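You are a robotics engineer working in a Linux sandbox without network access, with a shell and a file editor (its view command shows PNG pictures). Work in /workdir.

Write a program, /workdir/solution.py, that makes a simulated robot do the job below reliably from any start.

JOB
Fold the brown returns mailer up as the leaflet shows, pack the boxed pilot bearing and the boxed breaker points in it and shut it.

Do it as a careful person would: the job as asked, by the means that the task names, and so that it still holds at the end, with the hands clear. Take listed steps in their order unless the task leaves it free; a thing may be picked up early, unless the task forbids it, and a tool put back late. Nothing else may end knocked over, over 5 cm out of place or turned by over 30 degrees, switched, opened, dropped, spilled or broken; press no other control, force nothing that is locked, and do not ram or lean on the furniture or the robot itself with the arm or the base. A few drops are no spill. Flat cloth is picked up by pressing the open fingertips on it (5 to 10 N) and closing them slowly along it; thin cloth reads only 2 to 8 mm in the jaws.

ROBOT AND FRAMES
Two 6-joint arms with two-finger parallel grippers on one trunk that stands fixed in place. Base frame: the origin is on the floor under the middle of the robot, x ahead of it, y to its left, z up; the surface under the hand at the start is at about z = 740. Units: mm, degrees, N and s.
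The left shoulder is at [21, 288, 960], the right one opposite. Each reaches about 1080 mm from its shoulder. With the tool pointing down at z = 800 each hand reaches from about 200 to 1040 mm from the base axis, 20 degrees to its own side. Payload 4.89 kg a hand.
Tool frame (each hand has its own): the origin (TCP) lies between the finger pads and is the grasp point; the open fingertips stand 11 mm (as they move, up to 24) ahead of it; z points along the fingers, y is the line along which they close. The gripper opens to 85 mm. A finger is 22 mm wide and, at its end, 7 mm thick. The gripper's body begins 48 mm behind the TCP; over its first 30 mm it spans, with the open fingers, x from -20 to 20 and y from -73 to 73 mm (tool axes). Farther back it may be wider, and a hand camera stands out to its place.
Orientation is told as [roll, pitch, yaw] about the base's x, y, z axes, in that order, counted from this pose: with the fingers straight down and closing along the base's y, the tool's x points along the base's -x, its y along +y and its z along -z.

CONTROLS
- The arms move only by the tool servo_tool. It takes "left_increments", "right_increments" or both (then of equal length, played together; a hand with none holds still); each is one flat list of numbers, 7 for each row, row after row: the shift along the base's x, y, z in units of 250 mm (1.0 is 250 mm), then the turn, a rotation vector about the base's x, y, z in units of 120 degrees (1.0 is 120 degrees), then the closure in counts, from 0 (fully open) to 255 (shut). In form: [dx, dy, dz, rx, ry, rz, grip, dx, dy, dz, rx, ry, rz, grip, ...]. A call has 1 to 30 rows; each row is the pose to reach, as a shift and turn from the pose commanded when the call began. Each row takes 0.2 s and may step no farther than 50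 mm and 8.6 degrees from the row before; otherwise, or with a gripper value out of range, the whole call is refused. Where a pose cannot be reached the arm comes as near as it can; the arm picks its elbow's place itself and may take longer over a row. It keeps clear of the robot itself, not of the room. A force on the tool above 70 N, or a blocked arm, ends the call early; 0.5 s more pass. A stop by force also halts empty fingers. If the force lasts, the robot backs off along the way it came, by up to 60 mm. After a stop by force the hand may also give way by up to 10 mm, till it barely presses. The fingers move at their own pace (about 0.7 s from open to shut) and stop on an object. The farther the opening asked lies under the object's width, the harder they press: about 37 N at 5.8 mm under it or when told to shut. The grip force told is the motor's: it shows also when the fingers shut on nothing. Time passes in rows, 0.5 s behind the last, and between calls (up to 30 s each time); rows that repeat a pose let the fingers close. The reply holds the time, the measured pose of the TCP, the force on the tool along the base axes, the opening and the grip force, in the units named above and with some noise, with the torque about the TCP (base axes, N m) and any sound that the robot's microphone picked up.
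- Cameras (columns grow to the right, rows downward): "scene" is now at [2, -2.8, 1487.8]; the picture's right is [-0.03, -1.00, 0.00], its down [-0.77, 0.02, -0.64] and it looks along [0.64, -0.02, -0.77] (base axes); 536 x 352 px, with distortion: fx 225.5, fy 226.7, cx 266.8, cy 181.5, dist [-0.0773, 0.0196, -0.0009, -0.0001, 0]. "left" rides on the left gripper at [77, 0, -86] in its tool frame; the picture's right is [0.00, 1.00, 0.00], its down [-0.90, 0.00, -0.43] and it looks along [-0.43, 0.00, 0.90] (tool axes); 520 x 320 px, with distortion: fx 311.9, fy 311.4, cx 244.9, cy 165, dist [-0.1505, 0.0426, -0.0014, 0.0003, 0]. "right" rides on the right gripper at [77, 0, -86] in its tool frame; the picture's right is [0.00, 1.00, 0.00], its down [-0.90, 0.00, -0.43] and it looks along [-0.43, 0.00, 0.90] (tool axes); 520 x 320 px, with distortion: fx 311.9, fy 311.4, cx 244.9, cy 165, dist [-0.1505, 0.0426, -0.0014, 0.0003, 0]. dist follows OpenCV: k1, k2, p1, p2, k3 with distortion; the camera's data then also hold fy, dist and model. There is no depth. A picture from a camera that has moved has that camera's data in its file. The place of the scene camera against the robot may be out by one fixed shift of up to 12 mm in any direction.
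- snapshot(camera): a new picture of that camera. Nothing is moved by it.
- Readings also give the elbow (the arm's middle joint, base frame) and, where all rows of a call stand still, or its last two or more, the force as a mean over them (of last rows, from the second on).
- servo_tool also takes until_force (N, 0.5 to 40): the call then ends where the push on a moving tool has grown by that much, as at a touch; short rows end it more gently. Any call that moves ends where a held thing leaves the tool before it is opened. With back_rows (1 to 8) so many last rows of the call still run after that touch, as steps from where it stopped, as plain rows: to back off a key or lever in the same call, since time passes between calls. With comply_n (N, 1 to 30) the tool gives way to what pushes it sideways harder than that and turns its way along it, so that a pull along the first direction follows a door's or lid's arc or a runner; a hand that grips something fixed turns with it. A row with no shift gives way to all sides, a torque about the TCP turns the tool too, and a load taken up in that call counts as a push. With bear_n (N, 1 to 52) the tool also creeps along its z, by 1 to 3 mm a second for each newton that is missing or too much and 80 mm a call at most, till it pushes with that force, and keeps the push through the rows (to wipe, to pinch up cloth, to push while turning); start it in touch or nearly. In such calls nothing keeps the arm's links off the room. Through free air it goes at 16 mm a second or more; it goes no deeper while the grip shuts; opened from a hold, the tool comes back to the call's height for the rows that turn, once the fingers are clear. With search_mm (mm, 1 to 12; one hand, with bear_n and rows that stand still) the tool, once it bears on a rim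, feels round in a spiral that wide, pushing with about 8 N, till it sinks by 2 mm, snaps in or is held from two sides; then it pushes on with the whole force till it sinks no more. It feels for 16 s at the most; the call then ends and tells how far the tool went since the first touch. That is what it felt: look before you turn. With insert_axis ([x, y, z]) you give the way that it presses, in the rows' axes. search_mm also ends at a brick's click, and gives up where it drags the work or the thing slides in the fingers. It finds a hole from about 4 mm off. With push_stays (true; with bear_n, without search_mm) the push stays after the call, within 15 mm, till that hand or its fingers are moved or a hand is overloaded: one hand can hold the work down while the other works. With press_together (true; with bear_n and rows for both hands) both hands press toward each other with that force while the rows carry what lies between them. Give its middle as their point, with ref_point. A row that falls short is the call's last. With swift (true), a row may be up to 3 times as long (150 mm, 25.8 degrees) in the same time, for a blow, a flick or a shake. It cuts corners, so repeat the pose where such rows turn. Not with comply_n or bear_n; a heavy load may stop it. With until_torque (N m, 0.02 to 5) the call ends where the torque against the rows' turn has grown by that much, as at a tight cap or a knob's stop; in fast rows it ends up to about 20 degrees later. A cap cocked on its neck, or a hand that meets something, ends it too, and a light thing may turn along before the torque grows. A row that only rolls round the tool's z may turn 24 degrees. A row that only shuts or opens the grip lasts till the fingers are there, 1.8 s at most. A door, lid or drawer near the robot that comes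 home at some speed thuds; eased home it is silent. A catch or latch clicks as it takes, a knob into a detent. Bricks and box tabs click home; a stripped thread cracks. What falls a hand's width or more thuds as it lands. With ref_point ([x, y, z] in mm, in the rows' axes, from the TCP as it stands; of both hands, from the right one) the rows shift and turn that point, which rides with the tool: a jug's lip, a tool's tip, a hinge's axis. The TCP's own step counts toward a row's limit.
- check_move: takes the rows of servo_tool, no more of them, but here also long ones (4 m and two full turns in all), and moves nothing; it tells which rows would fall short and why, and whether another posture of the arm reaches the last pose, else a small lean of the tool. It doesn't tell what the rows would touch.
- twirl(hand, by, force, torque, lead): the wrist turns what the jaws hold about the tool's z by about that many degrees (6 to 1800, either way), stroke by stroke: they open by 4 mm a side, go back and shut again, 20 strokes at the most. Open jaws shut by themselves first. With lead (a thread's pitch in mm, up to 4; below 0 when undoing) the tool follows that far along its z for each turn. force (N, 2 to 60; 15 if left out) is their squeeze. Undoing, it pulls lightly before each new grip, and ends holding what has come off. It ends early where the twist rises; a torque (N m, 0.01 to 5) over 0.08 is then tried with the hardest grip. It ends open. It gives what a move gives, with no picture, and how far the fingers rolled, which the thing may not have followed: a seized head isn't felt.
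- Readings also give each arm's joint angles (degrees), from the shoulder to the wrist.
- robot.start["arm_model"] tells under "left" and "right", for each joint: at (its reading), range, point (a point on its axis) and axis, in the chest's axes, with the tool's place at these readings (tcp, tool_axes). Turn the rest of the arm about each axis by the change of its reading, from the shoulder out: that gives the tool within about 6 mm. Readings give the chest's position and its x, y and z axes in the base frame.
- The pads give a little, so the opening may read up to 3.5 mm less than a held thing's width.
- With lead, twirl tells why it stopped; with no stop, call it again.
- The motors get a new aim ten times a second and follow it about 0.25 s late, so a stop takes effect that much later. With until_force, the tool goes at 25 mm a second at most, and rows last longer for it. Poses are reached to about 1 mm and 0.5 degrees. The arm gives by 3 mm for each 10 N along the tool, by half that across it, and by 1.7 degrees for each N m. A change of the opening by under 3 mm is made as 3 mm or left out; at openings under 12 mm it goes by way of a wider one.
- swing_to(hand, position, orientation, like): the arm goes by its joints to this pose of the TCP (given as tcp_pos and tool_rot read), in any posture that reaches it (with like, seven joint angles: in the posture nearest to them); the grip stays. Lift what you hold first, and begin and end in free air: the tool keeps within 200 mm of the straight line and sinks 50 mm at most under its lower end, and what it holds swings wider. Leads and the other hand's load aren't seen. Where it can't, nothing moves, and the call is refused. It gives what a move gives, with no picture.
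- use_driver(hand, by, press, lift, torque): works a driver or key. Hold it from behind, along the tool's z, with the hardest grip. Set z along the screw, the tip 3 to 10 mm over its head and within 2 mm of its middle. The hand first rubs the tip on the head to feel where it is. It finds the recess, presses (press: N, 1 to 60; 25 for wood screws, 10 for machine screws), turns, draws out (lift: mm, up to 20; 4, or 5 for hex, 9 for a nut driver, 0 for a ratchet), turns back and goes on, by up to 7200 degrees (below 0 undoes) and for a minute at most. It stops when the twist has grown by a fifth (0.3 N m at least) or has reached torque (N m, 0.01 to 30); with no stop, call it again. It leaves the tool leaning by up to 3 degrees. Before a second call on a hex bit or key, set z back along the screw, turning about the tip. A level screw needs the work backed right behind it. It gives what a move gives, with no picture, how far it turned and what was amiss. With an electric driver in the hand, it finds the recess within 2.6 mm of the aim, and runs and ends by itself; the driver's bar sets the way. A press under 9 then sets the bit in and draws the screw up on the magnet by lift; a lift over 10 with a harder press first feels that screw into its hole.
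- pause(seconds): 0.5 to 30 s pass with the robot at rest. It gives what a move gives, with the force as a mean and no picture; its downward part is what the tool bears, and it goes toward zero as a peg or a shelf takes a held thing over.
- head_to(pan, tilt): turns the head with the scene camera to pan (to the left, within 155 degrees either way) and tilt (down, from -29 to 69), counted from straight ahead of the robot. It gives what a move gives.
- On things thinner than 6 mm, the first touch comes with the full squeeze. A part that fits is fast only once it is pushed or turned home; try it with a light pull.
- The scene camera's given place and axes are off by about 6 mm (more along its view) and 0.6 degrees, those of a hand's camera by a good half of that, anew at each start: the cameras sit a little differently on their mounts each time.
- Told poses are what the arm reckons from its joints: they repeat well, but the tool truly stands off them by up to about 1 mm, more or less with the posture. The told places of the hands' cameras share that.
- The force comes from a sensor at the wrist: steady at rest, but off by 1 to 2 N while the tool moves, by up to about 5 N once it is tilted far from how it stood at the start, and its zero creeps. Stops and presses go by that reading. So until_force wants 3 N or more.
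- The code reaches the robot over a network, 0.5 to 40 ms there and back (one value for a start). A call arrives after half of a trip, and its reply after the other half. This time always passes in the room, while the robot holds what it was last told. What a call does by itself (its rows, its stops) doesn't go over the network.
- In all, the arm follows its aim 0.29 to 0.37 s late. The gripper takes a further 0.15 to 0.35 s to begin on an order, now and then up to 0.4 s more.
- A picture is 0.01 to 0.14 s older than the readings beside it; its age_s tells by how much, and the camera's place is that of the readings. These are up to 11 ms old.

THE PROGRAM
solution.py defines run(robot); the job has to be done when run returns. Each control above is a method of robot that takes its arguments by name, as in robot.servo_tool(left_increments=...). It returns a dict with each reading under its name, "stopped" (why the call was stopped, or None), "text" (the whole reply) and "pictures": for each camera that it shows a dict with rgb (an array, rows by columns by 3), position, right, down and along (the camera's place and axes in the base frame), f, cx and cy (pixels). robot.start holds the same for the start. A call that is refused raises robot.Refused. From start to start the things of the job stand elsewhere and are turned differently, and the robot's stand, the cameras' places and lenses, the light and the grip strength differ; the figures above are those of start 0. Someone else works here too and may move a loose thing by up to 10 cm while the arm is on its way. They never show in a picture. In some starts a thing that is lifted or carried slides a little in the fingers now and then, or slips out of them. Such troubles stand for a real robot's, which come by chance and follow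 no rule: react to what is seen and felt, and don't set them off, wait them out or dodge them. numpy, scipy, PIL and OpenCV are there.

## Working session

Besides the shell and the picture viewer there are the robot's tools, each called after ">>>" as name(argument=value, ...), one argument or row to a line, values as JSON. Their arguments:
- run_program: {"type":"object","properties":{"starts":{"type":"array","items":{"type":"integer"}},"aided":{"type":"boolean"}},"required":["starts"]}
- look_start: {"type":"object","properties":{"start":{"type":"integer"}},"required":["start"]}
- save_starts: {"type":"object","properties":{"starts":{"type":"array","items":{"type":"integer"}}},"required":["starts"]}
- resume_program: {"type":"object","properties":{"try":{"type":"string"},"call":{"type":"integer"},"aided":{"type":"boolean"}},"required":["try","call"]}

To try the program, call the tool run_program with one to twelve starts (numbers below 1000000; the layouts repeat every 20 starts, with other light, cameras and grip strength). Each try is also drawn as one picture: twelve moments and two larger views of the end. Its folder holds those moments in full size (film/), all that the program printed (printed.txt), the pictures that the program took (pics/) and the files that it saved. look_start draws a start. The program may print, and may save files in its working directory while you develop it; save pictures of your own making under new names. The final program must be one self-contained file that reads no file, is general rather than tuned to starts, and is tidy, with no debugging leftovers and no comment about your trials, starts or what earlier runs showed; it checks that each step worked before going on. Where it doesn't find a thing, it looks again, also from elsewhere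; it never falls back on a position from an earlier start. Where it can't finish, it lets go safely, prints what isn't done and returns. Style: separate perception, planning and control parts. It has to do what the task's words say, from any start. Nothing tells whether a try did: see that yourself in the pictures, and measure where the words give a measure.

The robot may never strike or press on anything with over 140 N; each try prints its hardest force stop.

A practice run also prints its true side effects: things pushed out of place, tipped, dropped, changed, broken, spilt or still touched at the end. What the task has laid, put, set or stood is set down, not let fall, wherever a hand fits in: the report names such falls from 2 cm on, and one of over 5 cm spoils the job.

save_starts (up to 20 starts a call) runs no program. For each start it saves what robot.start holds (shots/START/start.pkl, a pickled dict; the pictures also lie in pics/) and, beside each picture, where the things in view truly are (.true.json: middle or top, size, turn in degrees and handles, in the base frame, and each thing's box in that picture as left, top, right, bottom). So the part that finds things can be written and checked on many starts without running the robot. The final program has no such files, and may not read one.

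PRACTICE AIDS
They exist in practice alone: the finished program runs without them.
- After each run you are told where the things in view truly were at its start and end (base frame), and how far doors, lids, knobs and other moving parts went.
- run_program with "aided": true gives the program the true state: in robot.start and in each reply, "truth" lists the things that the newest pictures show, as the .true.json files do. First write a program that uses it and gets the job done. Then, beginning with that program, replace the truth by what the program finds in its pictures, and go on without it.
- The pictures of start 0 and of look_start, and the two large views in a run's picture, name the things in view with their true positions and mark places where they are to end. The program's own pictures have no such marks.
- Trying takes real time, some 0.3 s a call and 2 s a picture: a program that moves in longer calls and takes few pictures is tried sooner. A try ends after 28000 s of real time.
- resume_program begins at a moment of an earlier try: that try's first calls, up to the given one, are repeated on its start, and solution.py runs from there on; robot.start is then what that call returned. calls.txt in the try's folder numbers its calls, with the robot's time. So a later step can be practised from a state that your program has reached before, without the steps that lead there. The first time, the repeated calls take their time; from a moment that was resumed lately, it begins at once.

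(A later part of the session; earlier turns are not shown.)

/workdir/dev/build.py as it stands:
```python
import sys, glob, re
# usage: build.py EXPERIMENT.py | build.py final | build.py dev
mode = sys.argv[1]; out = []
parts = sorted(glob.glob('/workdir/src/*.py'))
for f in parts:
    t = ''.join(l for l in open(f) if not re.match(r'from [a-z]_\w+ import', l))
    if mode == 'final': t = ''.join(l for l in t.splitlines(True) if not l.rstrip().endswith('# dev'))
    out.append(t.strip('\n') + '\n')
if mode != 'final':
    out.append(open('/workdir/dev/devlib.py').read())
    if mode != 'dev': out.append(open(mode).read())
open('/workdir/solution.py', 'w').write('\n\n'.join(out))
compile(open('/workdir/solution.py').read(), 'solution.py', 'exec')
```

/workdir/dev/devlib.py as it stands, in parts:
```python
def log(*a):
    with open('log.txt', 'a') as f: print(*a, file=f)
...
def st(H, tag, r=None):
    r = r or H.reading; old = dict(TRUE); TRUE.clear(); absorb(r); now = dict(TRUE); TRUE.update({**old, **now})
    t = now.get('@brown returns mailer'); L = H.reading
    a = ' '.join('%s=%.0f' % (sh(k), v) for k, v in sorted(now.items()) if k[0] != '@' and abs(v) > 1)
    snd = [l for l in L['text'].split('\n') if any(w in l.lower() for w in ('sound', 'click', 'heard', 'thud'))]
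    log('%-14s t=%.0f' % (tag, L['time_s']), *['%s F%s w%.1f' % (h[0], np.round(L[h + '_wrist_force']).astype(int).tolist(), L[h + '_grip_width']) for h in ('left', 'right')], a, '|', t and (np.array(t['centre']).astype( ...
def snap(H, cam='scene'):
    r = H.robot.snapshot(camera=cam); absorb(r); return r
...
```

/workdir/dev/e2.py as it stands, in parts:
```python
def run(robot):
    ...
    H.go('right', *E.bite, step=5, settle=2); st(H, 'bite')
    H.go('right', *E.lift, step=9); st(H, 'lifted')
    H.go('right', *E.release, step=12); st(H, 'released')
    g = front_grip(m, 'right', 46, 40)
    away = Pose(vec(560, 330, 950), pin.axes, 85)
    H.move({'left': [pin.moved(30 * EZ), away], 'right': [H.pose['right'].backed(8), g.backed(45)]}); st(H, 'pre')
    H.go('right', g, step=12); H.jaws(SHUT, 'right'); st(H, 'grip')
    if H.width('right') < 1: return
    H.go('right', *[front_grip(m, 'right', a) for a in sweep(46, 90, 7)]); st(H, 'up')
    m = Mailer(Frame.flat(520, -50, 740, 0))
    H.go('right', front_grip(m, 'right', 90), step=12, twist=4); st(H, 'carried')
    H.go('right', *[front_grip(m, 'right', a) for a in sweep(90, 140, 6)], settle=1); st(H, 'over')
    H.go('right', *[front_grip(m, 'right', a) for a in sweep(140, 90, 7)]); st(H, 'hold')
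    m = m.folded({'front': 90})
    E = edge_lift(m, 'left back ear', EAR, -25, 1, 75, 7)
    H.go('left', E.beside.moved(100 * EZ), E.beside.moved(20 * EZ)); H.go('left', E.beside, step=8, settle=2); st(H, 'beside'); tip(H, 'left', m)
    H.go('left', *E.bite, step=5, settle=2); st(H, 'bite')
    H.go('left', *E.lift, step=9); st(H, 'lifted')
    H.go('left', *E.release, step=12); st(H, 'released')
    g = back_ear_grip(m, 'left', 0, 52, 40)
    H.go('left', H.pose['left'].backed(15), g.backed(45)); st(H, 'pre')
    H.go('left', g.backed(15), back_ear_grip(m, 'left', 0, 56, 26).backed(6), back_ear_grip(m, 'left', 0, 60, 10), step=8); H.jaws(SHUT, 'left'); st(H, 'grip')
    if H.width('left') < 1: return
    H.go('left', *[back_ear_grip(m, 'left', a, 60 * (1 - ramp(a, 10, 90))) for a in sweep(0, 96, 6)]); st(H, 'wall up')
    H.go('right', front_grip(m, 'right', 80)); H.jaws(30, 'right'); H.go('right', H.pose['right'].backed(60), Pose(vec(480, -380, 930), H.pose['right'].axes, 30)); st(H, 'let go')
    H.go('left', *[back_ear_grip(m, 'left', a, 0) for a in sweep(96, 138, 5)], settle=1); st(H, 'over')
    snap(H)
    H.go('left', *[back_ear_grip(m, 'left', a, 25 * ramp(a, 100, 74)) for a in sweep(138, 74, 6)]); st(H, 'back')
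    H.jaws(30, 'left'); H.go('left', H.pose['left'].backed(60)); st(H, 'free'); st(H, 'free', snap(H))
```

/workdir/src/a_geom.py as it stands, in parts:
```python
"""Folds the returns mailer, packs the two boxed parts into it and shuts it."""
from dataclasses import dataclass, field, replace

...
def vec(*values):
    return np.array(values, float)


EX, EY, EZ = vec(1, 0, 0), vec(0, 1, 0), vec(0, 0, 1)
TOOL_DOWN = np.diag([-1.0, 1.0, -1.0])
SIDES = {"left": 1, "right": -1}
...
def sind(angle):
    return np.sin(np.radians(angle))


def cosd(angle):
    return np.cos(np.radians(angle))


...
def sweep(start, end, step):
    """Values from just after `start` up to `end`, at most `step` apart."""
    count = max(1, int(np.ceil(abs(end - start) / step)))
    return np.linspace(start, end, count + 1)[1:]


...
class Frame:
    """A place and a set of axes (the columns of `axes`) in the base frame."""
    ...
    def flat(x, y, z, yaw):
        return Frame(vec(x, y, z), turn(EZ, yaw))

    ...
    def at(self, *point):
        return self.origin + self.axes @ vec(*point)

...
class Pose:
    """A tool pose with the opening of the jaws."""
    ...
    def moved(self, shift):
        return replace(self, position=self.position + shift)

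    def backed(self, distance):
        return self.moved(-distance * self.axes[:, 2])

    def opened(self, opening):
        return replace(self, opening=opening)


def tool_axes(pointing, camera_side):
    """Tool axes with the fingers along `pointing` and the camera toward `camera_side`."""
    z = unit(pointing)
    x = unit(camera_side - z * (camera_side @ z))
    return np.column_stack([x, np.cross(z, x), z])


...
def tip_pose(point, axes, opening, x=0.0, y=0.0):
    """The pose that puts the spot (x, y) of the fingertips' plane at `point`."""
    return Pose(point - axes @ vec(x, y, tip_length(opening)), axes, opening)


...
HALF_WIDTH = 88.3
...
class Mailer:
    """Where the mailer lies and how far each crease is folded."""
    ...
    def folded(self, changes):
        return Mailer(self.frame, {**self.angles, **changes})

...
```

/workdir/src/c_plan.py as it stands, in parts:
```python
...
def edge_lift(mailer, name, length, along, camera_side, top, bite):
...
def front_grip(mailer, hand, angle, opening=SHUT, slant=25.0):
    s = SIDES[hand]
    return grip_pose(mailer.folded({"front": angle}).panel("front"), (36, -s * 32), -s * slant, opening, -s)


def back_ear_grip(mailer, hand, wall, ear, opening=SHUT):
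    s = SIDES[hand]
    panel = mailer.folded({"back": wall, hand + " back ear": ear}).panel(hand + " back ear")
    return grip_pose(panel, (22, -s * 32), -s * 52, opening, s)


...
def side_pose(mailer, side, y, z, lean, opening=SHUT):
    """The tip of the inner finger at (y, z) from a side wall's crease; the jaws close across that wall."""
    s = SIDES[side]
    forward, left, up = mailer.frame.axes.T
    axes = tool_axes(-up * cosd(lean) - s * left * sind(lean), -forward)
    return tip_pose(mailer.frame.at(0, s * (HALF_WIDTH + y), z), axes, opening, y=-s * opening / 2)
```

>>> resume_program(
  try="024_start0",
  call=50,
  aided=true,
)

```text
start 0: the program crashed; ended at 122 s after 8 calls; force stops 0; side effects: return box front is still touched; return box left side is still touched; return box left inner is still touched; picture: runs/025_start0/film.png
truly, at the start (base frame, mm): brown returns mailer middle [596.0, -83.0, 741.0], turned -93.0 degrees; boxed pilot bearing middle [669.0, 228.0, 749.0], turned -128.0 degrees; brown returns mailer inside top [600.0, -83.0, 743.0], turned -93.0 degrees; boxed breaker points middle [590.0, -372.0, 749.0], turned -87.0 degrees; brown returns mailer left inner wall middle [606.0, 106.0, 741.0], turned to -0.0 degrees (shut 90.0, open 0.0); brown returns mailer left wall top middle [604.0, 72.0, 741.0], turned to -0.0 degrees (shut 90.0, open 0.0); brown returns mailer left front ear middle [520.0, 29.0, 741.0], turned to -0.0 degrees (shut 90.0, open 0.0); brown returns mailer left outer wall middle [602.0, 37.0, 741.0], turned to -0.0 degrees (shut 90.0, open 0.0); brown returns mailer right inner wall middle [586.0, -271.0, 741.0], turned to -0.0 degrees (shut 90.0, open 0.0); brown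 returns mailer right wall top middle [587.0, -237.0, 741.0], turned to -0.0 degrees (shut 90.0, open 0.0); brown returns mailer left back ear middle [683.0, 20.0, 741.0], turned to 0.0 degrees (shut 90.0, open 0.0); brown returns mailer right outer wall middle [589.0, -202.0, 741.0], turned to -0.0 degrees (shut 90.0, open 0.0); brown returns mailer front wall middle [513.0, -78.0, 741.0], turned to 0.0 degrees (shut 90.0, open 0.0); brown returns mailer right back ear middle [671.0, -194.0, 741.0], turned to 0.0 degrees (shut 90.0, open 0.0); brown returns mailer right front ear middle [508.0, -186.0, 741.0], turned to -0.0 degrees (shut 90.0, open 0.0); brown returns mailer left lid wing middle [765.0, 9.0, 741.0], turned to 0.0 degrees (shut 90.0, open 0.0)
truly, at the end (base frame, mm): brown returns mailer middle [521.0, -52.0, 742.0], turned -90.0 degrees; boxed pilot bearing middle [669.0, 228.0, 749.0], turned -128.0 degrees; brown returns mailer inside top [525.0, -52.0, 744.0], turned -90.0 degrees; brown returns mailer left wall top middle [521.0, 35.0, 806.0], turned to 61.1 degrees (shut 90.0, open 0.0); brown returns mailer left inner wall middle [521.0, 22.0, 779.0], turned to 101.3 degrees (shut 90.0, open 0.0); brown returns mailer left outer wall middle [521.0, 37.0, 773.0], turned to 89.3 degrees (shut 90.0, open 0.0); brown returns mailer left front ear middle [492.0, 34.0, 772.0], turned to 89.4 degrees (shut 90.0, open 0.0); brown returns mailer front wall middle [469.0, -51.0, 773.0], turned to 89.7 degrees (shut 90.0, open 0.0); brown returns mailer left back ear middle [568.0, 33.0, 779.0], turned to 89.8 degrees (shut 90.0, open 0.0); brown returns mailer right front ear middle [468.0, -159.0, 773.0], turned to -1.0 degrees (shut 90.0, open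 0.0); brown returns mailer back wall middle [588.0, -52.0, 769.0], turned to 58.8 degrees (shut 90.0, open 0.0); brown returns mailer right outer wall middle [520.0, -172.0, 743.0], turned to 0.2 degrees (shut 90.0, open 0.0); brown returns mailer left lid wing middle [630.0, 49.0, 838.0], turned to 1.2 degrees (shut 90.0, open 0.0); brown returns mailer right wall top middle [520.0, -207.0, 743.0], turned to 0.0 degrees (shut 90.0, open 0.0); brown returns mailer right back ear middle [588.0, -159.0, 768.0], turned to -1.3 degrees (shut 90.0, open 0.0); brown returns mailer lid middle [631.0, -51.0, 839.0], turned to -0.0 degrees (shut 90.0, open 0.0)
truly, parts that move: brown returns mailer left inner wall turns from 90 (shut) to 0 (open) degrees: -0 at the start, -0 to 101.3 on the way, 101.3 at the end; brown returns mailer left wall top turns from 90 (shut) to 0 (open) degrees: -0 at the start, -0 to 76.6 on the way, 61.1 at the end; brown returns mailer left front ear turns from 90 (shut) to 0 (open) degrees: -0 at the start, -1.1 to 161.1 on the way, 89.4 at the end; brown returns mailer left outer wall turns from 90 (shut) to 0 (open) degrees: -0 at the start, -0 to 90.4 on the way, 89.3 at the end; brown returns mailer right inner wall turns from 90 (shut) to 0 (open) degrees: -0 at the start, -0 to -0 on the way, 0 at the end; brown returns mailer right wall top turns from 90 (shut) to 0 (open) degrees: -0 at the start, -0 to -0 on the way, 0 at the end; brown returns mailer left back ear turns from 90 (shut) to 0 (open) degrees: 0 at the start, 0 to 151.2 on the way, 89.8 at the end; brown returns mailer right outer wall turns from 90 (shut) to 0 (open) degrees: -0 at the start, -0 to 0.3 on the way, 0.2 at the end
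Traceback (most recent call last):
  File "solution.py", line 454, in run
    H.go('left', S(2.5 - max(w, 10), 32, 0, max(w, 10)).opened(w), settle=2); st(H, 'w%d' % w)
    ~~~~^^^^^^^^^^^^^^^^^^^^^^^^^^^^^^^^^^^^^^^^^^^^^^^^^^^^^^^^^^^^^^^^^^^^
  File "solution.py", line 405, in go
    return self.move({hand: list(poses)}, **options)
           ~~~~~~~~~^^^^^^^^^^^^^^^^^^^^^^^^^^^^^^^^
  File "solution.py", line 366, in move
    if not self._play(rows[first : first + self.ROWS_PER_CALL], options):
           ~~~~~~~~~~^^^^^^^^^^^^^^^^^^^^^^^^^^^^^^^^^^^^^^^^^^^^^^^^^^^
  File "solution.py", line 393, in _play
    raise Trouble(f"a move was cut short ({stopped or 'pose not reached'})")
<run_path>.Trouble: a move was cut short (stopped in row 3 (left hand): the held thing left the tool; the commanded pose is now the measured one)
```

```bash
cd /workdir; grep -v "^left_\|^right_\|^chest\|^head" runs/025*/log.txt
```

```text
level          t=110 l F[0, 1, 2] w0.0 r F[1, -2, 3] w2.9 back=57 front=89 Lbe=91 Lfe=89 Linner=11 Louter=88 Ltop=64 Lwing=1 Rfe=-1 | ([521, -52, 742], 0.0, 1) 
opened         t=113 l F[0, -1, 2] w66.1 r F[1, -2, 3] w2.9 back=57 front=89 Lbe=87 Lfe=89 Linner=10 Louter=85 Ltop=69 Lwing=1 Rbe=-1 | ([521, -52, 742], 0.0, 1) 
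tilt           t=115 l F[0, 0, 2] w50.0 r F[0, -2, 2] w2.9 back=58 front=90 Lbe=88 Lfe=89 Linner=21 Louter=84 Ltop=77 Lwing=1 Rbe=-1 | ([521, -52, 742], 0.0, 0) 
d50            t=117 l F[0, 0, 3] w43.9 r F[0, -2, 2] w2.9 back=58 front=90 Lbe=90 Lfe=89 Linner=54 Louter=88 Ltop=66 Lwing=1 | ([521, -52, 742], 0.0, 0) 
d30            t=119 l F[0, 1, 1] w38.9 r F[0, -3, 2] w2.9 back=58 front=90 Lbe=88 Lfe=89 Linner=77 Louter=87 Ltop=65 Lwing=1 Rbe=-1 | ([521, -52, 742], 0.0, 0) 
w28            t=121 l F[0, 0, 0] w28.4 r F[0, -2, 2] w2.9 back=59 front=90 Lbe=90 Lfe=89 Linner=88 Louter=89 Ltop=63 Lwing=1 Rbe=-1 | ([521, -52, 742], 0.0, 0) 
  !! stopped in row 3 (left hand): the held thing left the tool; the commanded pose is now the measured one [] ['time_s: 121.8', 'left_tcp_pos: [519.5, 28.9, 795.6]', 'left_tool_rot: [-0.4, 0.1, -0.1]'] []
```

```bash
cd /workdir; cat > src/d_control.py <<'E'
from a_geom import *  # dev
# ======================================================================================
# Control: the two hands
# ======================================================================================


class Trouble(Exception):
    """A step did not go as planned."""


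def blend(a, b, share):
    rotation = Rotation.from_matrix(b.axes @ a.axes.T).as_rotvec()
    return Pose(
        a.position + (b.position - a.position) * share,
        Rotation.from_rotvec(rotation * share).as_matrix() @ a.axes,
        a.opening + (b.opening - a.opening) * share,
    )


def turn_between(a, b):
    return float(np.degrees(Rotation.from_matrix(b.axes @ a.axes.T).magnitude()))


class Hands:
    """Plays tool paths.  `pose` is where each hand is meant to be, `aim` what the robot was last told."""

    ROWS_PER_CALL = 30

    def __init__(self, robot):
        self.robot = robot
        self.reading = robot.start
        self.pose = {hand: self.measured(hand) for hand in SIDES}
        self.aim = dict(self.pose)

    def measured(self, hand):
        axes = Rotation.from_euler("xyz", self.reading[hand + "_tool_rot"], degrees=True).as_matrix() @ TOOL_DOWN
        return Pose(vec(*self.reading[hand + "_tcp_pos"]), axes, min(85.0, self.width(hand)))

    def width(self, hand):
        return float(self.reading[hand + "_grip_width"])

    def force(self, hand):
        return vec(*self.reading[hand + "_wrist_force"])

    def torque(self, hand):
        return vec(*self.reading[hand + "_torque"])

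    def move(self, paths, step=45.0, twist=8.0, settle=0, **options):
        """Take each hand through its poses, in step with the other; False if a touch ended the move."""
        rows = self._rows(paths, step, twist)
        rows += rows[-1:] * settle
        interruptions = 0
        while rows:
            batch = rows[: self.ROWS_PER_CALL]
            stopped = self._play(batch, options)
            if not stopped:
                rows = rows[len(batch) :]
            elif "left the tool" in stopped and interruptions < 4:
                # Flaps that spring about between the jaws count as lost; real losses show in the checks.
                interruptions += 1
                done = int(re.search(r"row (\d+)", stopped).group(1)) - 1
                rest = rows[max(done, 0) :]
                rows = self._rows({hand: [row[hand] for row in rest] for hand in paths}, step, twist)
            elif "until_force" in options:
                return False
            else:
                raise Trouble(f"a move was cut short ({stopped})")
        return True

    def _rows(self, paths, step, twist):
        rows, last = [], {hand: self.pose[hand] for hand in paths}
        for index in range(max(len(path) for path in paths.values())):
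            goal = {hand: path[min(index, len(path) - 1)] for hand, path in paths.items()}
            need = max(
                max(np.linalg.norm(goal[h].position - last[h].position) / step, turn_between(last[h], goal[h]) / twist)
                for h in paths
            )
            count = max(1, int(np.ceil(need)))
            rows += [{h: blend(last[h], goal[h], (k + 1) / count) for h in paths} for k in range(count)]
            last = goal
        return rows

    def _play(self, rows, options):
        moving = list(rows[0])
        held = {hand: self.pose[hand] for hand in SIDES if hand not in moving and self.aim[hand] is not self.pose[hand]}
        rows = [{**held, **row} for row in rows]
        increments = {hand + "_increments": self._increments(hand, [row[hand] for row in rows]) for hand in rows[0]}
        self.reading = self.robot.servo_tool(**increments, **options)
        self.pose.update(rows[-1])
        self.aim.update(rows[-1])
        stopped = self.reading["stopped"]
        astray = [h for h in moving if np.linalg.norm(self.measured(h).position - self.pose[h].position) > 20]
        if stopped or astray or "short" in self.reading["text"]: log("  !!", stopped, astray, [l for l in self.reading["text"].split("\n") if "short" in l])  # dev
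        for hand in SIDES if stopped else astray:
            self.aim[hand] = self.measured(hand).opened(self.pose[hand].opening)
            if hand in moving:
                self.pose[hand] = self.aim[hand]
        return stopped or ("pose not reached" if astray else None)

    def _increments(self, hand, poses):
        start, numbers = self.aim[hand], []
        for pose in poses:
            rotation = Rotation.from_matrix(pose.axes @ start.axes.T).as_rotvec(degrees=True)
            closure = int(round(np.clip(255 * (1 - pose.opening / 85.0), 0, 255)))
            numbers += [*map(float, (pose.position - start.position) / 250), *map(float, rotation / 120), closure]
        return numbers

    def go(self, hand, *poses, **options):
        return self.move({hand: list(poses)}, **options)

    def jaws(self, opening, *hands):
        self.move({hand: [self.pose[hand].opened(opening)] for hand in hands}, settle=1)

    def touch(self, hand, shift, force=4.0):
        """Shift the hand until it meets something; True if it did."""
        return not self.go(hand, self.pose[hand].moved(shift), step=3.0, until_force=force)
E
sed -i 's/^from dataclasses import dataclass, field, replace/import re\nfrom dataclasses import dataclass, field, replace/' src/a_geom.py
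cat >> dev/devlib.py <<'E'
def resumed(robot, **openings):
    H = Hands(robot)
    for h in SIDES:
        H.pose[h] = H.aim[h] = H.pose[h].opened(openings.get(h, 0 if H.width(h) < 4 else H.width(h)))
    return H
E
cat > dev/e4.py <<'E'
def run(robot):
    H = resumed(robot); m = Mailer(Frame.flat(520, -52, 740, 0), {'front': 90, 'back': 66})
    S = lambda *a: side_pose(m, 'left', *a)
    for w in (20, 14, 10, 4):
        H.go('left', S(2.5 - max(w, 10), 32, 0, max(w, 10)).opened(w), settle=2); st(H, 'w%d' % w)
    H.go('left', H.pose['left'].moved(-4 * EZ), step=2); st(H, 'down4')
    H.go('left', H.pose['left'].moved(-4 * EZ), step=2); st(H, 'down8')
    log(H.reading['text'])
    H.go('left', S(-18, 32, 0, 30), settle=3); st(H, 'open'); snap(H, 'left')
E
python3 dev/build.py dev/e4.py
```

```text
(no output)
```

>>> resume_program(
  try="025_start0",
  call=57,
  aided=true,
)

```text
start 0: the program ran to its end; ended at 131 s after 8 calls; force stops 0; side effects: return box front is still touched; return box left inner is still touched; picture: runs/026_start0/film.png
truly, at the start (base frame, mm): brown returns mailer middle [596.0, -83.0, 741.0], turned -93.0 degrees; boxed pilot bearing middle [669.0, 228.0, 749.0], turned -128.0 degrees; brown returns mailer inside top [600.0, -83.0, 743.0], turned -93.0 degrees; boxed breaker points middle [590.0, -372.0, 749.0], turned -87.0 degrees; brown returns mailer left inner wall middle [606.0, 106.0, 741.0], turned to -0.0 degrees (shut 90.0, open 0.0); brown returns mailer left wall top middle [604.0, 72.0, 741.0], turned to -0.0 degrees (shut 90.0, open 0.0); brown returns mailer left front ear middle [520.0, 29.0, 741.0], turned to -0.0 degrees (shut 90.0, open 0.0); brown returns mailer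 left outer wall middle [602.0, 37.0, 741.0], turned to -0.0 degrees (shut 90.0, open 0.0); brown returns mailer right inner wall middle [586.0, -271.0, 741.0], turned to -0.0 degrees (shut 90.0, open 0.0); brown returns mailer right wall top middle [587.0, -237.0, 741.0], turned to -0.0 degrees (shut 90.0, open 0.0); brown returns mailer left back ear middle [683.0, 20.0, 741.0], turned to 0.0 degrees (shut 90.0, open 0.0); brown returns mailer right outer wall middle [589.0, -202.0, 741.0], turned to -0.0 degrees (shut 90.0, open 0.0); brown returns mailer front wall middle [513.0, -78.0, 741.0], turned to 0.0 degrees (shut 90.0, open 0.0); brown returns mailer right back ear middle [671.0, -194.0, 741.0], turned to 0.0 degrees (shut 90.0, open 0.0); brown returns mailer right front ear middle [508.0, -186.0, 741.0], turned to -0.0 degrees (shut 90.0, open 0.0); brown returns mailer left lid wing middle [765.0, 9.0, 741.0], turned to 0.0 degrees (shut 90.0, open 0.0)
truly, at the end (base frame, mm): brown returns mailer middle [521.0, -51.0, 742.0], turned -90.0 degrees; boxed pilot bearing middle [669.0, 228.0, 749.0], turned -128.0 degrees; brown returns mailer inside top [525.0, -51.0, 744.0], turned -90.0 degrees; brown returns mailer left wall top middle [521.0, 36.0, 807.0], turned to 54.3 degrees (shut 90.0, open 0.0); brown returns mailer left inner wall middle [521.0, 22.0, 780.0], turned to 106.1 degrees (shut 90.0, open 0.0); brown returns mailer left outer wall middle [521.0, 38.0, 773.0], turned to 88.8 degrees (shut 90.0, open 0.0); brown returns mailer left front ear middle [492.0, 34.0, 772.0], turned to 89.4 degrees (shut 90.0, open 0.0); brown returns mailer front wall middle [469.0, -51.0, 773.0], turned to 89.7 degrees (shut 90.0, open 0.0); brown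 returns mailer left back ear middle [567.0, 34.0, 779.0], turned to 88.7 degrees (shut 90.0, open 0.0); brown returns mailer right front ear middle [469.0, -159.0, 773.0], turned to -1.0 degrees (shut 90.0, open 0.0); brown returns mailer right outer wall middle [521.0, -171.0, 743.0], turned to 0.2 degrees (shut 90.0, open 0.0); brown returns mailer back wall middle [588.0, -51.0, 770.0], turned to 60.4 degrees (shut 90.0, open 0.0); brown returns mailer left lid wing middle [627.0, 49.0, 840.0], turned to 1.2 degrees (shut 90.0, open 0.0); brown returns mailer right wall top middle [521.0, -206.0, 743.0], turned to 0.0 degrees (shut 90.0, open 0.0); brown returns mailer right back ear middle [587.0, -159.0, 769.0], turned to -1.3 degrees (shut 90.0, open 0.0); brown returns mailer lid middle [628.0, -51.0, 840.0], turned to -0.0 degrees (shut 90.0, open 0.0)
truly, parts that move: brown returns mailer left inner wall turns from 90 (shut) to 0 (open) degrees: -0 at the start, -0 to 121.1 on the way, 106.1 at the end; brown returns mailer left wall top turns from 90 (shut) to 0 (open) degrees: -0 at the start, -0 to 76.6 on the way, 54.3 at the end; brown returns mailer left front ear turns from 90 (shut) to 0 (open) degrees: -0 at the start, -0 to 90 on the way, 89.4 at the end; brown returns mailer left outer wall turns from 90 (shut) to 0 (open) degrees: -0 at the start, -0 to 90.4 on the way, 88.8 at the end; brown returns mailer right inner wall turns from 90 (shut) to 0 (open) degrees: -0 at the start, -0 to -0 on the way, -0 at the end; brown returns mailer right wall top turns from 90 (shut) to 0 (open) degrees: -0 at the start, -0 to -0 on the way, 0 at the end; brown returns mailer left back ear turns from 90 (shut) to 0 (open) degrees: 0 at the start, 0 to 93.1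 on the way, 88.7 at the end; brown returns mailer right outer wall turns from 90 (shut) to 0 (open) degrees: -0 at the start, -0 to 0.2 on the way, 0.2 at the end
```

```bash
cd /workdir; grep -v "^left_\|^right_\|^chest\|^head" runs/026*/log.txt
```

```text
w20            t=123 l F[0, 2, 3] w18.7 r F[1, -2, 2] w2.9 back=59 front=90 Lbe=90 Lfe=89 Linner=105 Louter=90 Ltop=58 Lwing=1 Rbe=-1 | ([521, -52, 742], 0.0, 0) 
w14            t=124 l F[-1, -1, 1] w14.0 r F[2, 0, 3] w2.9 back=59 front=90 Lbe=90 Lfe=90 Linner=113 Louter=90 Ltop=58 Lwing=1 Rbe=-1 | ([521, -51, 742], 0.0, 0) 
w10            t=125 l F[-1, -2, 0] w10.4 r F[1, 1, 3] w2.9 back=60 front=90 Lbe=90 Lfe=90 Linner=120 Louter=90 Ltop=58 Lwing=1 Rbe=-1 | ([521, -51, 742], 0.0, 0) 
w4             t=128 l F[0, 0, 0] w9.2 r F[0, -1, 3] w2.9 back=60 front=90 Lbe=90 Lfe=90 Linner=121 Louter=90 Ltop=58 Lwing=1 Rbe=-1 | ([521, -51, 742], 0.0, 0) 
down4          t=129 l F[-2, 1, 10] w9.2 r F[1, -1, 2] w2.9 back=60 front=90 Lbe=90 Lfe=90 Linner=121 Louter=90 Ltop=59 Lwing=1 Rbe=-1 | ([521, -51, 742], 0.0, 0) 
down8          t=130 l F[-4, 3, 19] w9.2 r F[1, -2, 2] w2.9 back=60 front=90 Lbe=90 Lfe=90 Linner=120 Louter=90 Ltop=59 Lwing=1 Rbe=-1 | ([521, -52, 742], 0.0, 0) 
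time_s: 129.9
left joints allow a turn about the tool's z of: [200.0, -140.0]
open           t=131 l F[-1, -1, 0] w30.4 r F[0, 0, 2] w2.9 back=60 front=90 Lbe=89 Lfe=89 Linner=106 Louter=89 Ltop=54 Lwing=1 Rbe=-1 | ([521, -51, 742], 0.0, 0) 
```

```bash
cd /workdir; cat > dev/e4.py <<'E'
def run(robot):
    H = resumed(robot); m = Mailer(Frame.flat(520, -52, 740, 0), {'front': 90, 'back': 66})
    def S(x, z, slant, w):
        axes = tool_axes(-EZ * cosd(slant) + EX * sind(slant), -EX)
        return tip_pose(m.frame.at(x, HALF_WIDTH - 3.4, z), axes, w)
    H.go('left', S(0, 32, 0, 15), settle=1); st(H, 'w15')
    H.go('left', S(25, 30, 38, 15), step=6, twist=4); st(H, 'slant')
    for z in (24, 20, 17, 14, 11, 8, 5):
        H.go('left', S(25, z, 38, 15), step=2); st(H, 'z%d' % z)
        if H.force('left')[2] > 25: break
    snap(H, 'left')
    H.go('left', H.pose['left'].opened(10), settle=2); st(H, 'w10')
    H.go('left', H.pose['left'].opened(30), settle=2); st(H, 'w30')
    H.go('left', H.pose['left'].moved(15 * EZ), settle=2); st(H, 'up')
E
python3 dev/build.py dev/e4.py
```

```text
(no output)
```

>>> resume_program(
  try="026_start0",
  call=59,
  aided=true,
)

```text
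start 0: the program ran to its end; ended at 141 s after 12 calls; force stops 0; side effects: return box front is still touched; return box left inner is still touched; picture: runs/027_start0/film.png
truly, at the start (base frame, mm): brown returns mailer middle [596.0, -83.0, 741.0], turned -93.0 degrees; boxed pilot bearing middle [669.0, 228.0, 749.0], turned -128.0 degrees; brown returns mailer inside top [600.0, -83.0, 743.0], turned -93.0 degrees; boxed breaker points middle [590.0, -372.0, 749.0], turned -87.0 degrees; brown returns mailer left inner wall middle [606.0, 106.0, 741.0], turned to -0.0 degrees (shut 90.0, open 0.0); brown returns mailer left wall top middle [604.0, 72.0, 741.0], turned to -0.0 degrees (shut 90.0, open 0.0); brown returns mailer left front ear middle [520.0, 29.0, 741.0], turned to -0.0 degrees (shut 90.0, open 0.0); brown returns mailer left outer wall middle [602.0, 37.0, 741.0], turned to -0.0 degrees (shut 90.0, open 0.0); brown returns mailer right inner wall middle [586.0, -271.0, 741.0], turned to -0.0 degrees (shut 90.0, open 0.0); brown returns mailer right wall top middle [587.0, -237.0, 741.0], turned to -0.0 degrees (shut 90.0, open 0.0); brown returns mailer left back ear middle [683.0, 20.0, 741.0], turned to 0.0 degrees (shut 90.0, open 0.0); brown returns mailer right outer wall middle [589.0, -202.0, 741.0], turned to -0.0 degrees (shut 90.0, open 0.0); brown returns mailer front wall middle [513.0, -78.0, 741.0], turned to 0.0 degrees (shut 90.0, open 0.0); brown returns mailer right back ear middle [671.0, -194.0, 741.0], turned to 0.0 degrees (shut 90.0, open 0.0); brown returns mailer right front ear middle [508.0, -186.0, 741.0], turned to -0.0 degrees (shut 90.0, open 0.0); brown returns mailer left lid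 wing middle [765.0, 9.0, 741.0], turned to 0.0 degrees (shut 90.0, open 0.0)
truly, at the end (base frame, mm): brown returns mailer middle [521.0, -51.0, 742.0], turned -90.0 degrees; boxed pilot bearing middle [669.0, 228.0, 749.0], turned -128.0 degrees; brown returns mailer inside top [525.0, -51.0, 743.0], turned -90.0 degrees; brown returns mailer left inner wall middle [521.0, 25.0, 779.0], turned to 110.9 degrees (shut 90.0, open 0.0); brown returns mailer left outer wall middle [521.0, 38.0, 773.0], turned to 89.3 degrees (shut 90.0, open 0.0); brown returns mailer left wall top middle [521.0, 35.0, 807.0], turned to 54.9 degrees (shut 90.0, open 0.0); brown returns mailer left back ear middle [567.0, 34.0, 779.0], turned to 89.1 degrees (shut 90.0, open 0.0); brown returns mailer left front ear middle [492.0, 34.0, 772.0], turned to 89.4 degrees (shut 90.0, open 0.0); brown returns mailer front wall middle [469.0, -51.0, 773.0], turned to 89.6 degrees (shut 90.0, open 0.0); brown returns mailer right front ear middle [469.0, -159.0, 773.0], turned to -1.0 degrees (shut 90.0, open 0.0); brown returns mailer back wall middle [588.0, -51.0, 770.0], turned to 60.8 degrees (shut 90.0, open 0.0); brown returns mailer right outer wall middle [521.0, -171.0, 743.0], turned to 0.2 degrees (shut 90.0, open 0.0); brown returns mailer left lid wing middle [627.0, 49.0, 840.0], turned to 1.2 degrees (shut 90.0, open 0.0); brown returns mailer right wall top middle [521.0, -206.0, 743.0], turned to 0.0 degrees (shut 90.0, open 0.0); brown returns mailer right back ear middle [587.0, -159.0, 769.0], turned to -1.3 degrees (shut 90.0, open 0.0); brown returns mailer lid middle [627.0, -51.0, 841.0], turned to -0.0 degrees (shut 90.0, open 0.0)
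truly, parts that move: brown returns mailer left inner wall turns from 90 (shut) to 0 (open) degrees: -0 at the start, -0 to 118.9 on the way, 110.9 at the end; brown returns mailer left wall top turns from 90 (shut) to 0 (open) degrees: -0 at the start, -0 to 62.9 on the way, 54.9 at the end; brown returns mailer left front ear turns from 90 (shut) to 0 (open) degrees: -0 at the start, -0 to 89.7 on the way, 89.4 at the end; brown returns mailer left outer wall turns from 90 (shut) to 0 (open) degrees: -0 at the start, -0 to 90.2 on the way, 89.3 at the end; brown returns mailer right inner wall turns from 90 (shut) to 0 (open) degrees: -0 at the start, -0 to -0 on the way, -0 at the end; brown returns mailer right wall top turns from 90 (shut) to 0 (open) degrees: -0 at the start, -0 to -0 on the way, 0 at the end; brown returns mailer left back ear turns from 90 (shut) to 0 (open) degrees: 0 at the start, 0 to 90.1 on the way, 89.1 at the end; brown returns mailer right outer wall turns from 90 (shut) to 0 (open) degrees: -0 at the start, -0 to 0.2 on the way, 0.2 at the end
```

```bash
cd /workdir; grep -v "^left_\|^right_\|^chest\|^head" runs/027*/log.txt
```

```text
w15            t=126 l F[-1, -2, 2] w16.0 r F[1, 0, 2] w2.9 back=60 front=90 Lbe=89 Lfe=90 Linner=114 Louter=90 Ltop=57 Lwing=1 Rbe=-1 | ([521, -51, 742], 0.0, 0) 
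slant          t=128 l F[-2, 0, 1] w15.7 r F[2, 1, 2] w2.9 back=60 front=90 Lbe=90 Lfe=90 Linner=118 Louter=90 Ltop=55 Lwing=1 Rbe=-1 | ([521, -51, 742], 0.0, 0) 
z24            t=130 l F[0, 0, 1] w15.7 r F[1, 1, 2] w2.9 back=60 front=90 Lbe=90 Lfe=90 Linner=119 Louter=90 Ltop=56 Lwing=1 Rbe=-1 | ([521, -51, 742], 0.0, 0) 
z20            t=131 l F[-1, 0, 1] w15.7 r F[1, 1, 2] w2.9 back=60 front=90 Lbe=90 Lfe=90 Linner=118 Louter=90 Ltop=56 Lwing=1 Rbe=-1 | ([521, -51, 742], 0.0, 0) 
z17            t=132 l F[-1, 2, 6] w15.7 r F[1, 0, 2] w2.9 back=60 front=90 Lbe=90 Lfe=90 Linner=119 Louter=90 Ltop=56 Lwing=1 Rbe=-1 | ([521, -51, 742], 0.0, 0) 
z14            t=133 l F[-4, 3, 13] w15.7 r F[2, 0, 1] w2.9 back=60 front=90 Lbe=90 Lfe=90 Linner=118 Louter=90 Ltop=57 Lwing=1 Rbe=-1 | ([521, -51, 742], 0.0, 0) 
z11            t=134 l F[-3, 2, 18] w15.7 r F[2, 0, 1] w2.9 back=60 front=90 Lbe=90 Lfe=90 Linner=117 Louter=90 Ltop=58 Lwing=1 Rbe=-1 | ([521, -51, 742], 0.0, 0) 
z8             t=135 l F[-3, 1, 25] w15.7 r F[2, 0, 1] w2.9 back=61 front=90 Lbe=90 Lfe=90 Linner=115 Louter=90 Ltop=60 Lwing=1 Rbe=-1 | ([521, -51, 742], 0.0, 0) 
w10            t=137 l F[-2, 4, 26] w11.2 r F[1, 0, 2] w2.9 back=61 front=90 Lbe=90 Lfe=90 Linner=117 Louter=90 Ltop=60 Lwing=1 Rbe=-1 | ([521, -51, 742], 0.0, 0) 
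w30            t=140 l F[0, 2, 2] w30.4 r F[1, -1, 2] w2.9 back=61 front=90 Lbe=89 Lfe=90 Linner=114 Louter=90 Ltop=54 Lwing=1 Rbe=-1 | ([521, -51, 742], 0.0, 0) 
up             t=141 l F[-1, 1, 0] w30.8 r F[1, 0, 2] w2.9 back=61 front=90 Lbe=89 Lfe=89 Linner=111 Louter=89 Ltop=55 Lwing=1 Rbe=-1 | ([521, -51, 742], 0.0, 0) 
```

```bash
cd /workdir; grep -l "a162" runs/*/log.txt; grep -h "^a1\|^open\|^rest" $(grep -l "a162" runs/*/log.txt) | cut -c1-220
```

```text
runs/014_start0/log.txt
a130 t=70.6  r [583.1, -107.7, 782.9] F[0.1, -0.3, 0.7] F=129.9 | [602.0, -82.0, 741.0] -93.0 tilt 0 
open t=76.4  r [529.6, -105.3, 791.8] F[-0.8, -0.1, 1.5] F=67.8 | [602.0, -83.0, 742.0] -93.0 tilt 0 
a130 t=83.6  r [583.3, -108.0, 782.4] F[-0.3, 0.0, 1.9] F=130 | [602.0, -83.0, 741.0] -93.0 tilt 0 
open t=114.9  r [529.6, -105.6, 791.8] F[-0.2, 0.2, 2.1] F=69 | [602.0, -83.0, 742.0] -93.0 tilt 0 
a130 t=121.7  r [583.7, -108.2, 782.9] F[0.2, 0.0, 1.6] F=130.2 | [602.0, -82.0, 741.0] -93.0 tilt 0 
open t=127.3  r [529.5, -105.4, 791.3] F[-0.4, 0.2, 2.1] F=68.9 | [602.0, -82.0, 742.0] -93.0 tilt 0 
a145 t=134.1  r [593.0, -108.2, 773.6] F[-1.4, -1.8, 3.6] F=143.5 Lfe=-12.9 Rfe=-12.9 | [602.0, -82.0, 742.0] -93.0 tilt 0 
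open t=139.9  r [538.4, -105.3, 794.3] F[-0.1, 0.5, 1.0] F=77.8 Lfe=-1 Rfe=-1 | [603.0, -82.0, 742.0] -93.0 tilt 0 
a155 t=146.8  r [597.6, -108.2, 770.0] F[-3.6, -1.4, 18.2] B=0.7 F=148.5 Lfe=-24.2 Rfe=-24.2 | [604.0, -82.0, 742.0] -93.0 tilt 1 
open t=153.0  r [543.5, -106.4, 795.7] F[-0.4, 0.2, 1.4] F=83.9 Lfe=-9.6 Rfe=-9.6 | [602.0, -83.0, 742.0] -93.0 tilt 0 
a162 t=159.8 stopped in row 15 (right hand): the force on the tool passed its limit at 91 N (the readings are from after the stop); the commanded pose is now the measured one r [602.5, -107.6, 775.6] F[-0.6, 0.0, 2.8] B=
open t=167.0  r [546.7, -106.4, 796.3] F[0.5, -0.5, 0.5] F=86.5 Lfe=-10.8 Rbe=1.3 Rfe=-10.8 | [601.0, -83.0, 742.0] -93.0 tilt 0 
open t=172.4  r [545.8, -105.9, 796.5] F[-0.2, -0.1, 1.2] F=86.5 Lfe=-10.8 Rbe=1.3 Rfe=-10.8 | [602.0, -83.0, 742.0] -93.0 tilt 0 
rest t=202.9  r [545.8, -105.9, 796.5] F[0.0, 0.2, 1.1] F=86.5 Lfe=-10.8 Rbe=1.3 Rfe=-10.8 | [602.0, -83.0, 742.0] -93.0 tilt 0 
```

```bash
cd /workdir; python3 - <<'E'
p='dev/e2.py'; t=open(p).read()
i=t.index("    H.go('right', *[front_grip(m, 'right', a) for a in sweep(46, 90, 7)])")
j=t.index("    E = edge_lift(m, 'left back ear'")
t=t[:i]+"""    H.go('right', *[front_grip(m, 'right', a) for a in sweep(46, 80, 7)]); st(H, 'up')
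    m = Mailer(Frame.flat(520, -50, 740, 0))
    H.go('right', front_grip(m, 'right', 80), step=12, twist=4); st(H, 'carried')
    m = m.folded({'front': 80})
"""+t[j:]
i=t.index("    H.go('right', front_grip(m, 'right', 80)); H.jaws(30")
t=t[:i]+"""    H.go('right', front_grip(m, 'right', 60)); H.go('right', H.pose['right'].opened(30), H.pose['right'].opened(30).backed(60), Pose(vec(480, -380, 930), H.pose['right'].axes, 30)); st(H, 'let go')
    nat = lambda a: -np.interp(a, (135, 143.5, 148.5, 155, 160, 170), (0, 13, 24, 34, 41, 56))
    H.go('left', *[back_ear_grip(m, 'left', a, nat(a)) for a in sweep(96, 140, 5)], settle=1); st(H, 'over')
    for a in (146, 150, 154, 158, 162, 166):
        H.go('left', *[back_ear_grip(m, 'left', b, nat(b)) for b in (a - 2, a)], settle=1); st(H, 'over %d' % a); log('    ', H.torque('left'))
        if np.linalg.norm(H.force('left')) > 22: break
    snap(H)
    H.go('left', *[back_ear_grip(m, 'left', b, nat(b)) for b in sweep(a, 92, 5)]); st(H, 'back')
    H.jaws(30, 'left'); H.go('left', H.pose['left'].backed(60)); st(H, 'free')
"""
open(p,'w').write(t)
E
python3 dev/build.py dev/e2.py
```

```text
(no output)
```

>>> run_program(
  starts=[0],
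  aided=true,
)

```text
start 0: the program ran to its end; ended at 69 s after 32 calls; force stops 0; side effects: none; picture: runs/028_start0/film.png
truly, at the start (base frame, mm): brown returns mailer middle [596.0, -83.0, 741.0], turned -93.0 degrees; boxed pilot bearing middle [669.0, 228.0, 749.0], turned -128.0 degrees; brown returns mailer inside top [600.0, -83.0, 743.0], turned -93.0 degrees; boxed breaker points middle [590.0, -372.0, 749.0], turned -87.0 degrees; brown returns mailer left inner wall middle [606.0, 106.0, 741.0], turned to -0.0 degrees (shut 90.0, open 0.0); brown returns mailer left wall top middle [604.0, 72.0, 741.0], turned to -0.0 degrees (shut 90.0, open 0.0); brown returns mailer left front ear middle [520.0, 29.0, 741.0], turned to -0.0 degrees (shut 90.0, open 0.0); brown returns mailer left outer wall middle [602.0, 37.0, 741.0], turned to -0.0 degrees (shut 90.0, open 0.0); brown returns mailer right inner wall middle [586.0, -271.0, 741.0], turned to -0.0 degrees (shut 90.0, open 0.0); brown returns mailer right wall top middle [587.0, -237.0, 741.0], turned to -0.0 degrees (shut 90.0, open 0.0); brown returns mailer left back ear middle [683.0, 20.0, 741.0], turned to 0.0 degrees (shut 90.0, open 0.0); brown returns mailer right outer wall middle [589.0, -202.0, 741.0], turned to -0.0 degrees (shut 90.0, open 0.0); brown returns mailer front wall middle [513.0, -78.0, 741.0], turned to 0.0 degrees (shut 90.0, open 0.0); brown returns mailer right back ear middle [671.0, -194.0, 741.0], turned to 0.0 degrees (shut 90.0, open 0.0); brown returns mailer right front ear middle [508.0, -186.0, 741.0], turned to -0.0 degrees (shut 90.0, open 0.0); brown returns mailer left lid wing middle [765.0, 9.0, 741.0], turned to 0.0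 degrees (shut 90.0, open 0.0)
truly, at the end (base frame, mm): brown returns mailer middle [518.0, -51.0, 742.0], turned -90.0 degrees; boxed pilot bearing middle [669.0, 228.0, 749.0], turned -128.0 degrees; brown returns mailer inside top [522.0, -51.0, 743.0], turned -90.0 degrees; boxed breaker points middle [590.0, -372.0, 749.0], turned -87.0 degrees; brown returns mailer left lid wing middle [567.0, 49.0, 854.0], turned to 0.0 degrees (shut 90.0, open 0.0); brown returns mailer left back ear middle [572.0, 56.0, 772.0], turned to -9.9 degrees (shut 90.0, open 0.0); brown returns mailer left wall top middle [517.0, 104.0, 742.0], turned to 1.1 degrees (shut 90.0, open 0.0); brown returns mailer left inner wall middle [517.0, 138.0, 744.0], turned to 1.2 degrees (shut 90.0, open 0.0); brown returns mailer left outer wall middle [517.0, 69.0, 742.0], turned to 0.6 degrees (shut 90.0, open 0.0); brown returns mailer left front ear middle [441.0, 56.0, 759.0], turned to 1.3 degrees (shut 90.0, open 0.0); brown returns mailer lid middle [567.0, -51.0, 854.0], turned to 0.1 degrees (shut 90.0, open 0.0); brown returns mailer back wall middle [569.0, -51.0, 773.0], turned to 90.9 degrees (shut 90.0, open 0.0); brown returns mailer tuck flap middle [566.0, -51.0, 932.0], turned to 0.0 degrees (shut 90.0, open 0.0); brown returns mailer front wall middle [441.0, -51.0, 759.0], turned to 35.2 degrees (shut 90.0, open 0.0); brown returns mailer right inner wall middle [518.0, -240.0, 742.0], turned to 0.0 degrees (shut 90.0, open 0.0); brown returns mailer right lid wing middle [568.0, -151.0, 854.0], turned to 0.0 degrees (shut 90.0, open 0.0)
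truly, parts that move: brown returns mailer left inner wall turns from 90 (shut) to 0 (open) degrees: -0 at the start, -0 to 1.3 on the way, 1.2 at the end; brown returns mailer left wall top turns from 90 (shut) to 0 (open) degrees: -0 at the start, -0.1 to 2.5 on the way, 1.1 at the end; brown returns mailer left front ear turns from 90 (shut) to 0 (open) degrees: -0 at the start, -0 to 3.8 on the way, 1.3 at the end; brown returns mailer left outer wall turns from 90 (shut) to 0 (open) degrees: -0 at the start, -0 to 6.9 on the way, 0.6 at the end; brown returns mailer right inner wall turns from 90 (shut) to 0 (open) degrees: -0 at the start, -0 to -0 on the way, 0 at the end; brown returns mailer right wall top turns from 90 (shut) to 0 (open) degrees: -0 at the start, -0 to -0 on the way, -0 at the end; brown returns mailer left back ear turns from 90 (shut) to 0 (open) degrees: 0 at the start, -56.5 to 73.4 on the way, -9.9 at the end; brown returns mailer right outer wall turns from 90 (shut) to 0 (open) degrees: -0 at the start, -0 to 0.5 on the way, 0.5 at the end
```

```bash
cd /workdir; cat runs/028*/log.txt | tail -32
```

```text
    tips [-64.1 -29.7   4.2] [-1.245e+02 -2.970e+01  1.000e-01] err [-0.7  0.3  0.9] 0.1
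bite           t=7 l F[-2, 2, 28] w86.0 r F[-11, -1, 2] w61.9  | ([598, -83, 741], -3.0, 0) 
lifted         t=11 l F[4, 0, 26] w86.0 r F[-13, 1, 2] w61.9 front=69 | ([599, -83, 741], -2.0, 0) 
released       t=13 l F[-2, 2, 28] w86.0 r F[0, 0, 1] w60.5 front=33 | ([599, -83, 741], -2.0, 0) 
pre            t=16 l F[-1, 0, 0] w85.1 r F[-1, 0, 1] w40.3 front=33 | ([598, -83, 742], -2.0, 0) 
grip           t=20 l F[-1, 0, 0] w85.1 r F[1, 0, 5] w3.2 front=44 | ([601, -83, 741], -3.0, 0) 
up             t=21 l F[-1, 0, 0] w85.1 r F[2, 2, 11] w3.6 front=77 | ([601, -83, 741], -3.0, 0) 
carried        t=23 l F[-1, -1, 0] w85.1 r F[3, -2, 9] w3.2 front=77 | ([525, -52, 741], 0.0, 0) 
beside         t=28 l F[0, 0, 2] w60.8 r F[2, -1, 8] w3.2 front=78 | ([523, -51, 742], 0.0, 0) 
    tips [75.8 78.9  4.4] [ 76.  139.5   0.2] err [-0.6  0.2  1. ] 0.1
bite           t=30 l F[5, 10, 0] w61.9 r F[-2, -6, 12] w2.9 front=79 | ([522, -53, 741], -1.0, 0) 
lifted         t=34 l F[1, 2, 3] w61.9 r F[-3, -9, 13] w2.9 front=79 Lbe=73 | ([522, -53, 741], -1.0, 0) 
released       t=36 l F[0, 0, 0] w60.8 r F[-1, -3, 10] w2.9 front=79 Lbe=35 | ([522, -52, 741], -1.0, 0) 
pre            t=38 l F[-1, -1, -1] w39.6 r F[-2, -4, 13] w2.9 front=79 Lbe=35 | ([522, -52, 741], 0.0, 0) 
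grip           t=42 l F[0, -3, 2] w2.9 r F[0, -2, 9] w3.2 front=79 Lbe=60 | ([522, -51, 741], 0.0, 0) 
wall up        t=46 l F[2, 2, 1] w3.2 r F[-1, -2, 11] w3.2 back=94 front=81 | ([521, -51, 743], 0.0, 2) 
let go         t=50 l F[0, 0, 1] w3.2 r F[0, 0, 1] w30.1 back=94 front=46 Lbe=-1 | ([522, -53, 743], 1.0, 1) 
over           t=53 l F[0, 1, 3] w3.2 r F[0, 0, 1] w30.1 back=138 front=45 Lbe=-8 Rbe=-4 | ([520, -51, 743], 1.0, 1) 
over 146       t=55 l F[1, 1, 6] w3.2 r F[0, 0, 1] w30.1 back=143 front=45 Lbe=-18 Rbe=-12 | ([519, -52, 743], 1.0, 1) 
     [-0.24  0.17  0.08]
over 150       t=56 l F[1, 2, 8] w3.2 r F[0, 0, 1] w30.1 back=147 front=45 Lbe=-26 Rbe=-22 | ([519, -52, 743], 1.0, 2) 
     [-0.24  0.4  -0.01]
over 154       t=57 l F[2, 2, 12] w3.6 r F[0, -1, 1] w30.1 back=150 front=45 Lbe=-32 Rbe=-29 | ([519, -51, 744], 1.0, 2) 
     [-0.35  0.61 -0.03]
over 158       t=58 l F[4, 3, 13] w3.6 r F[0, 0, 1] w30.1 back=152 front=45 Lbe=-41 Louter=4 Rbe=-38 | ([518, -51, 750], 1.0, 5) 
     [-0.3   0.6  -0.03]
over 162       t=60 l F[5, 1, 15] w3.6 r F[0, 0, 1] w30.1 back=155 front=42 Lbe=-48 Louter=5 Rbe=-50 | ([516, -52, 750], 0.0, 5) 
     [-0.21  0.71  0.  ]
over 166       t=61 l F[5, 0, 16] w3.6 r F[0, 0, 1] w30.1 back=157 front=28 Lbe=-56 Lfe=4 Louter=7 Rbe=-60 | ([516, -52, 753], 0.0, 6) 
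     [-0.12  0.72  0.02]
back           t=66 l F[-1, 0, 0] w2.9 r F[0, 0, 1] w30.1 back=91 front=35 Lfe=1 Linner=1 Louter=3 Ltop=2 Rbe=-28 | ([518, -53, 756], -1.0, 6) 
free           t=69 l F[-1, 0, 0] w30.1 r F[0, 0, 1] w30.1 back=91 front=35 Lbe=-10 Lfe=1 Linner=1 Ltop=1 | ([518, -51, 742], 0.0, 0) 
```

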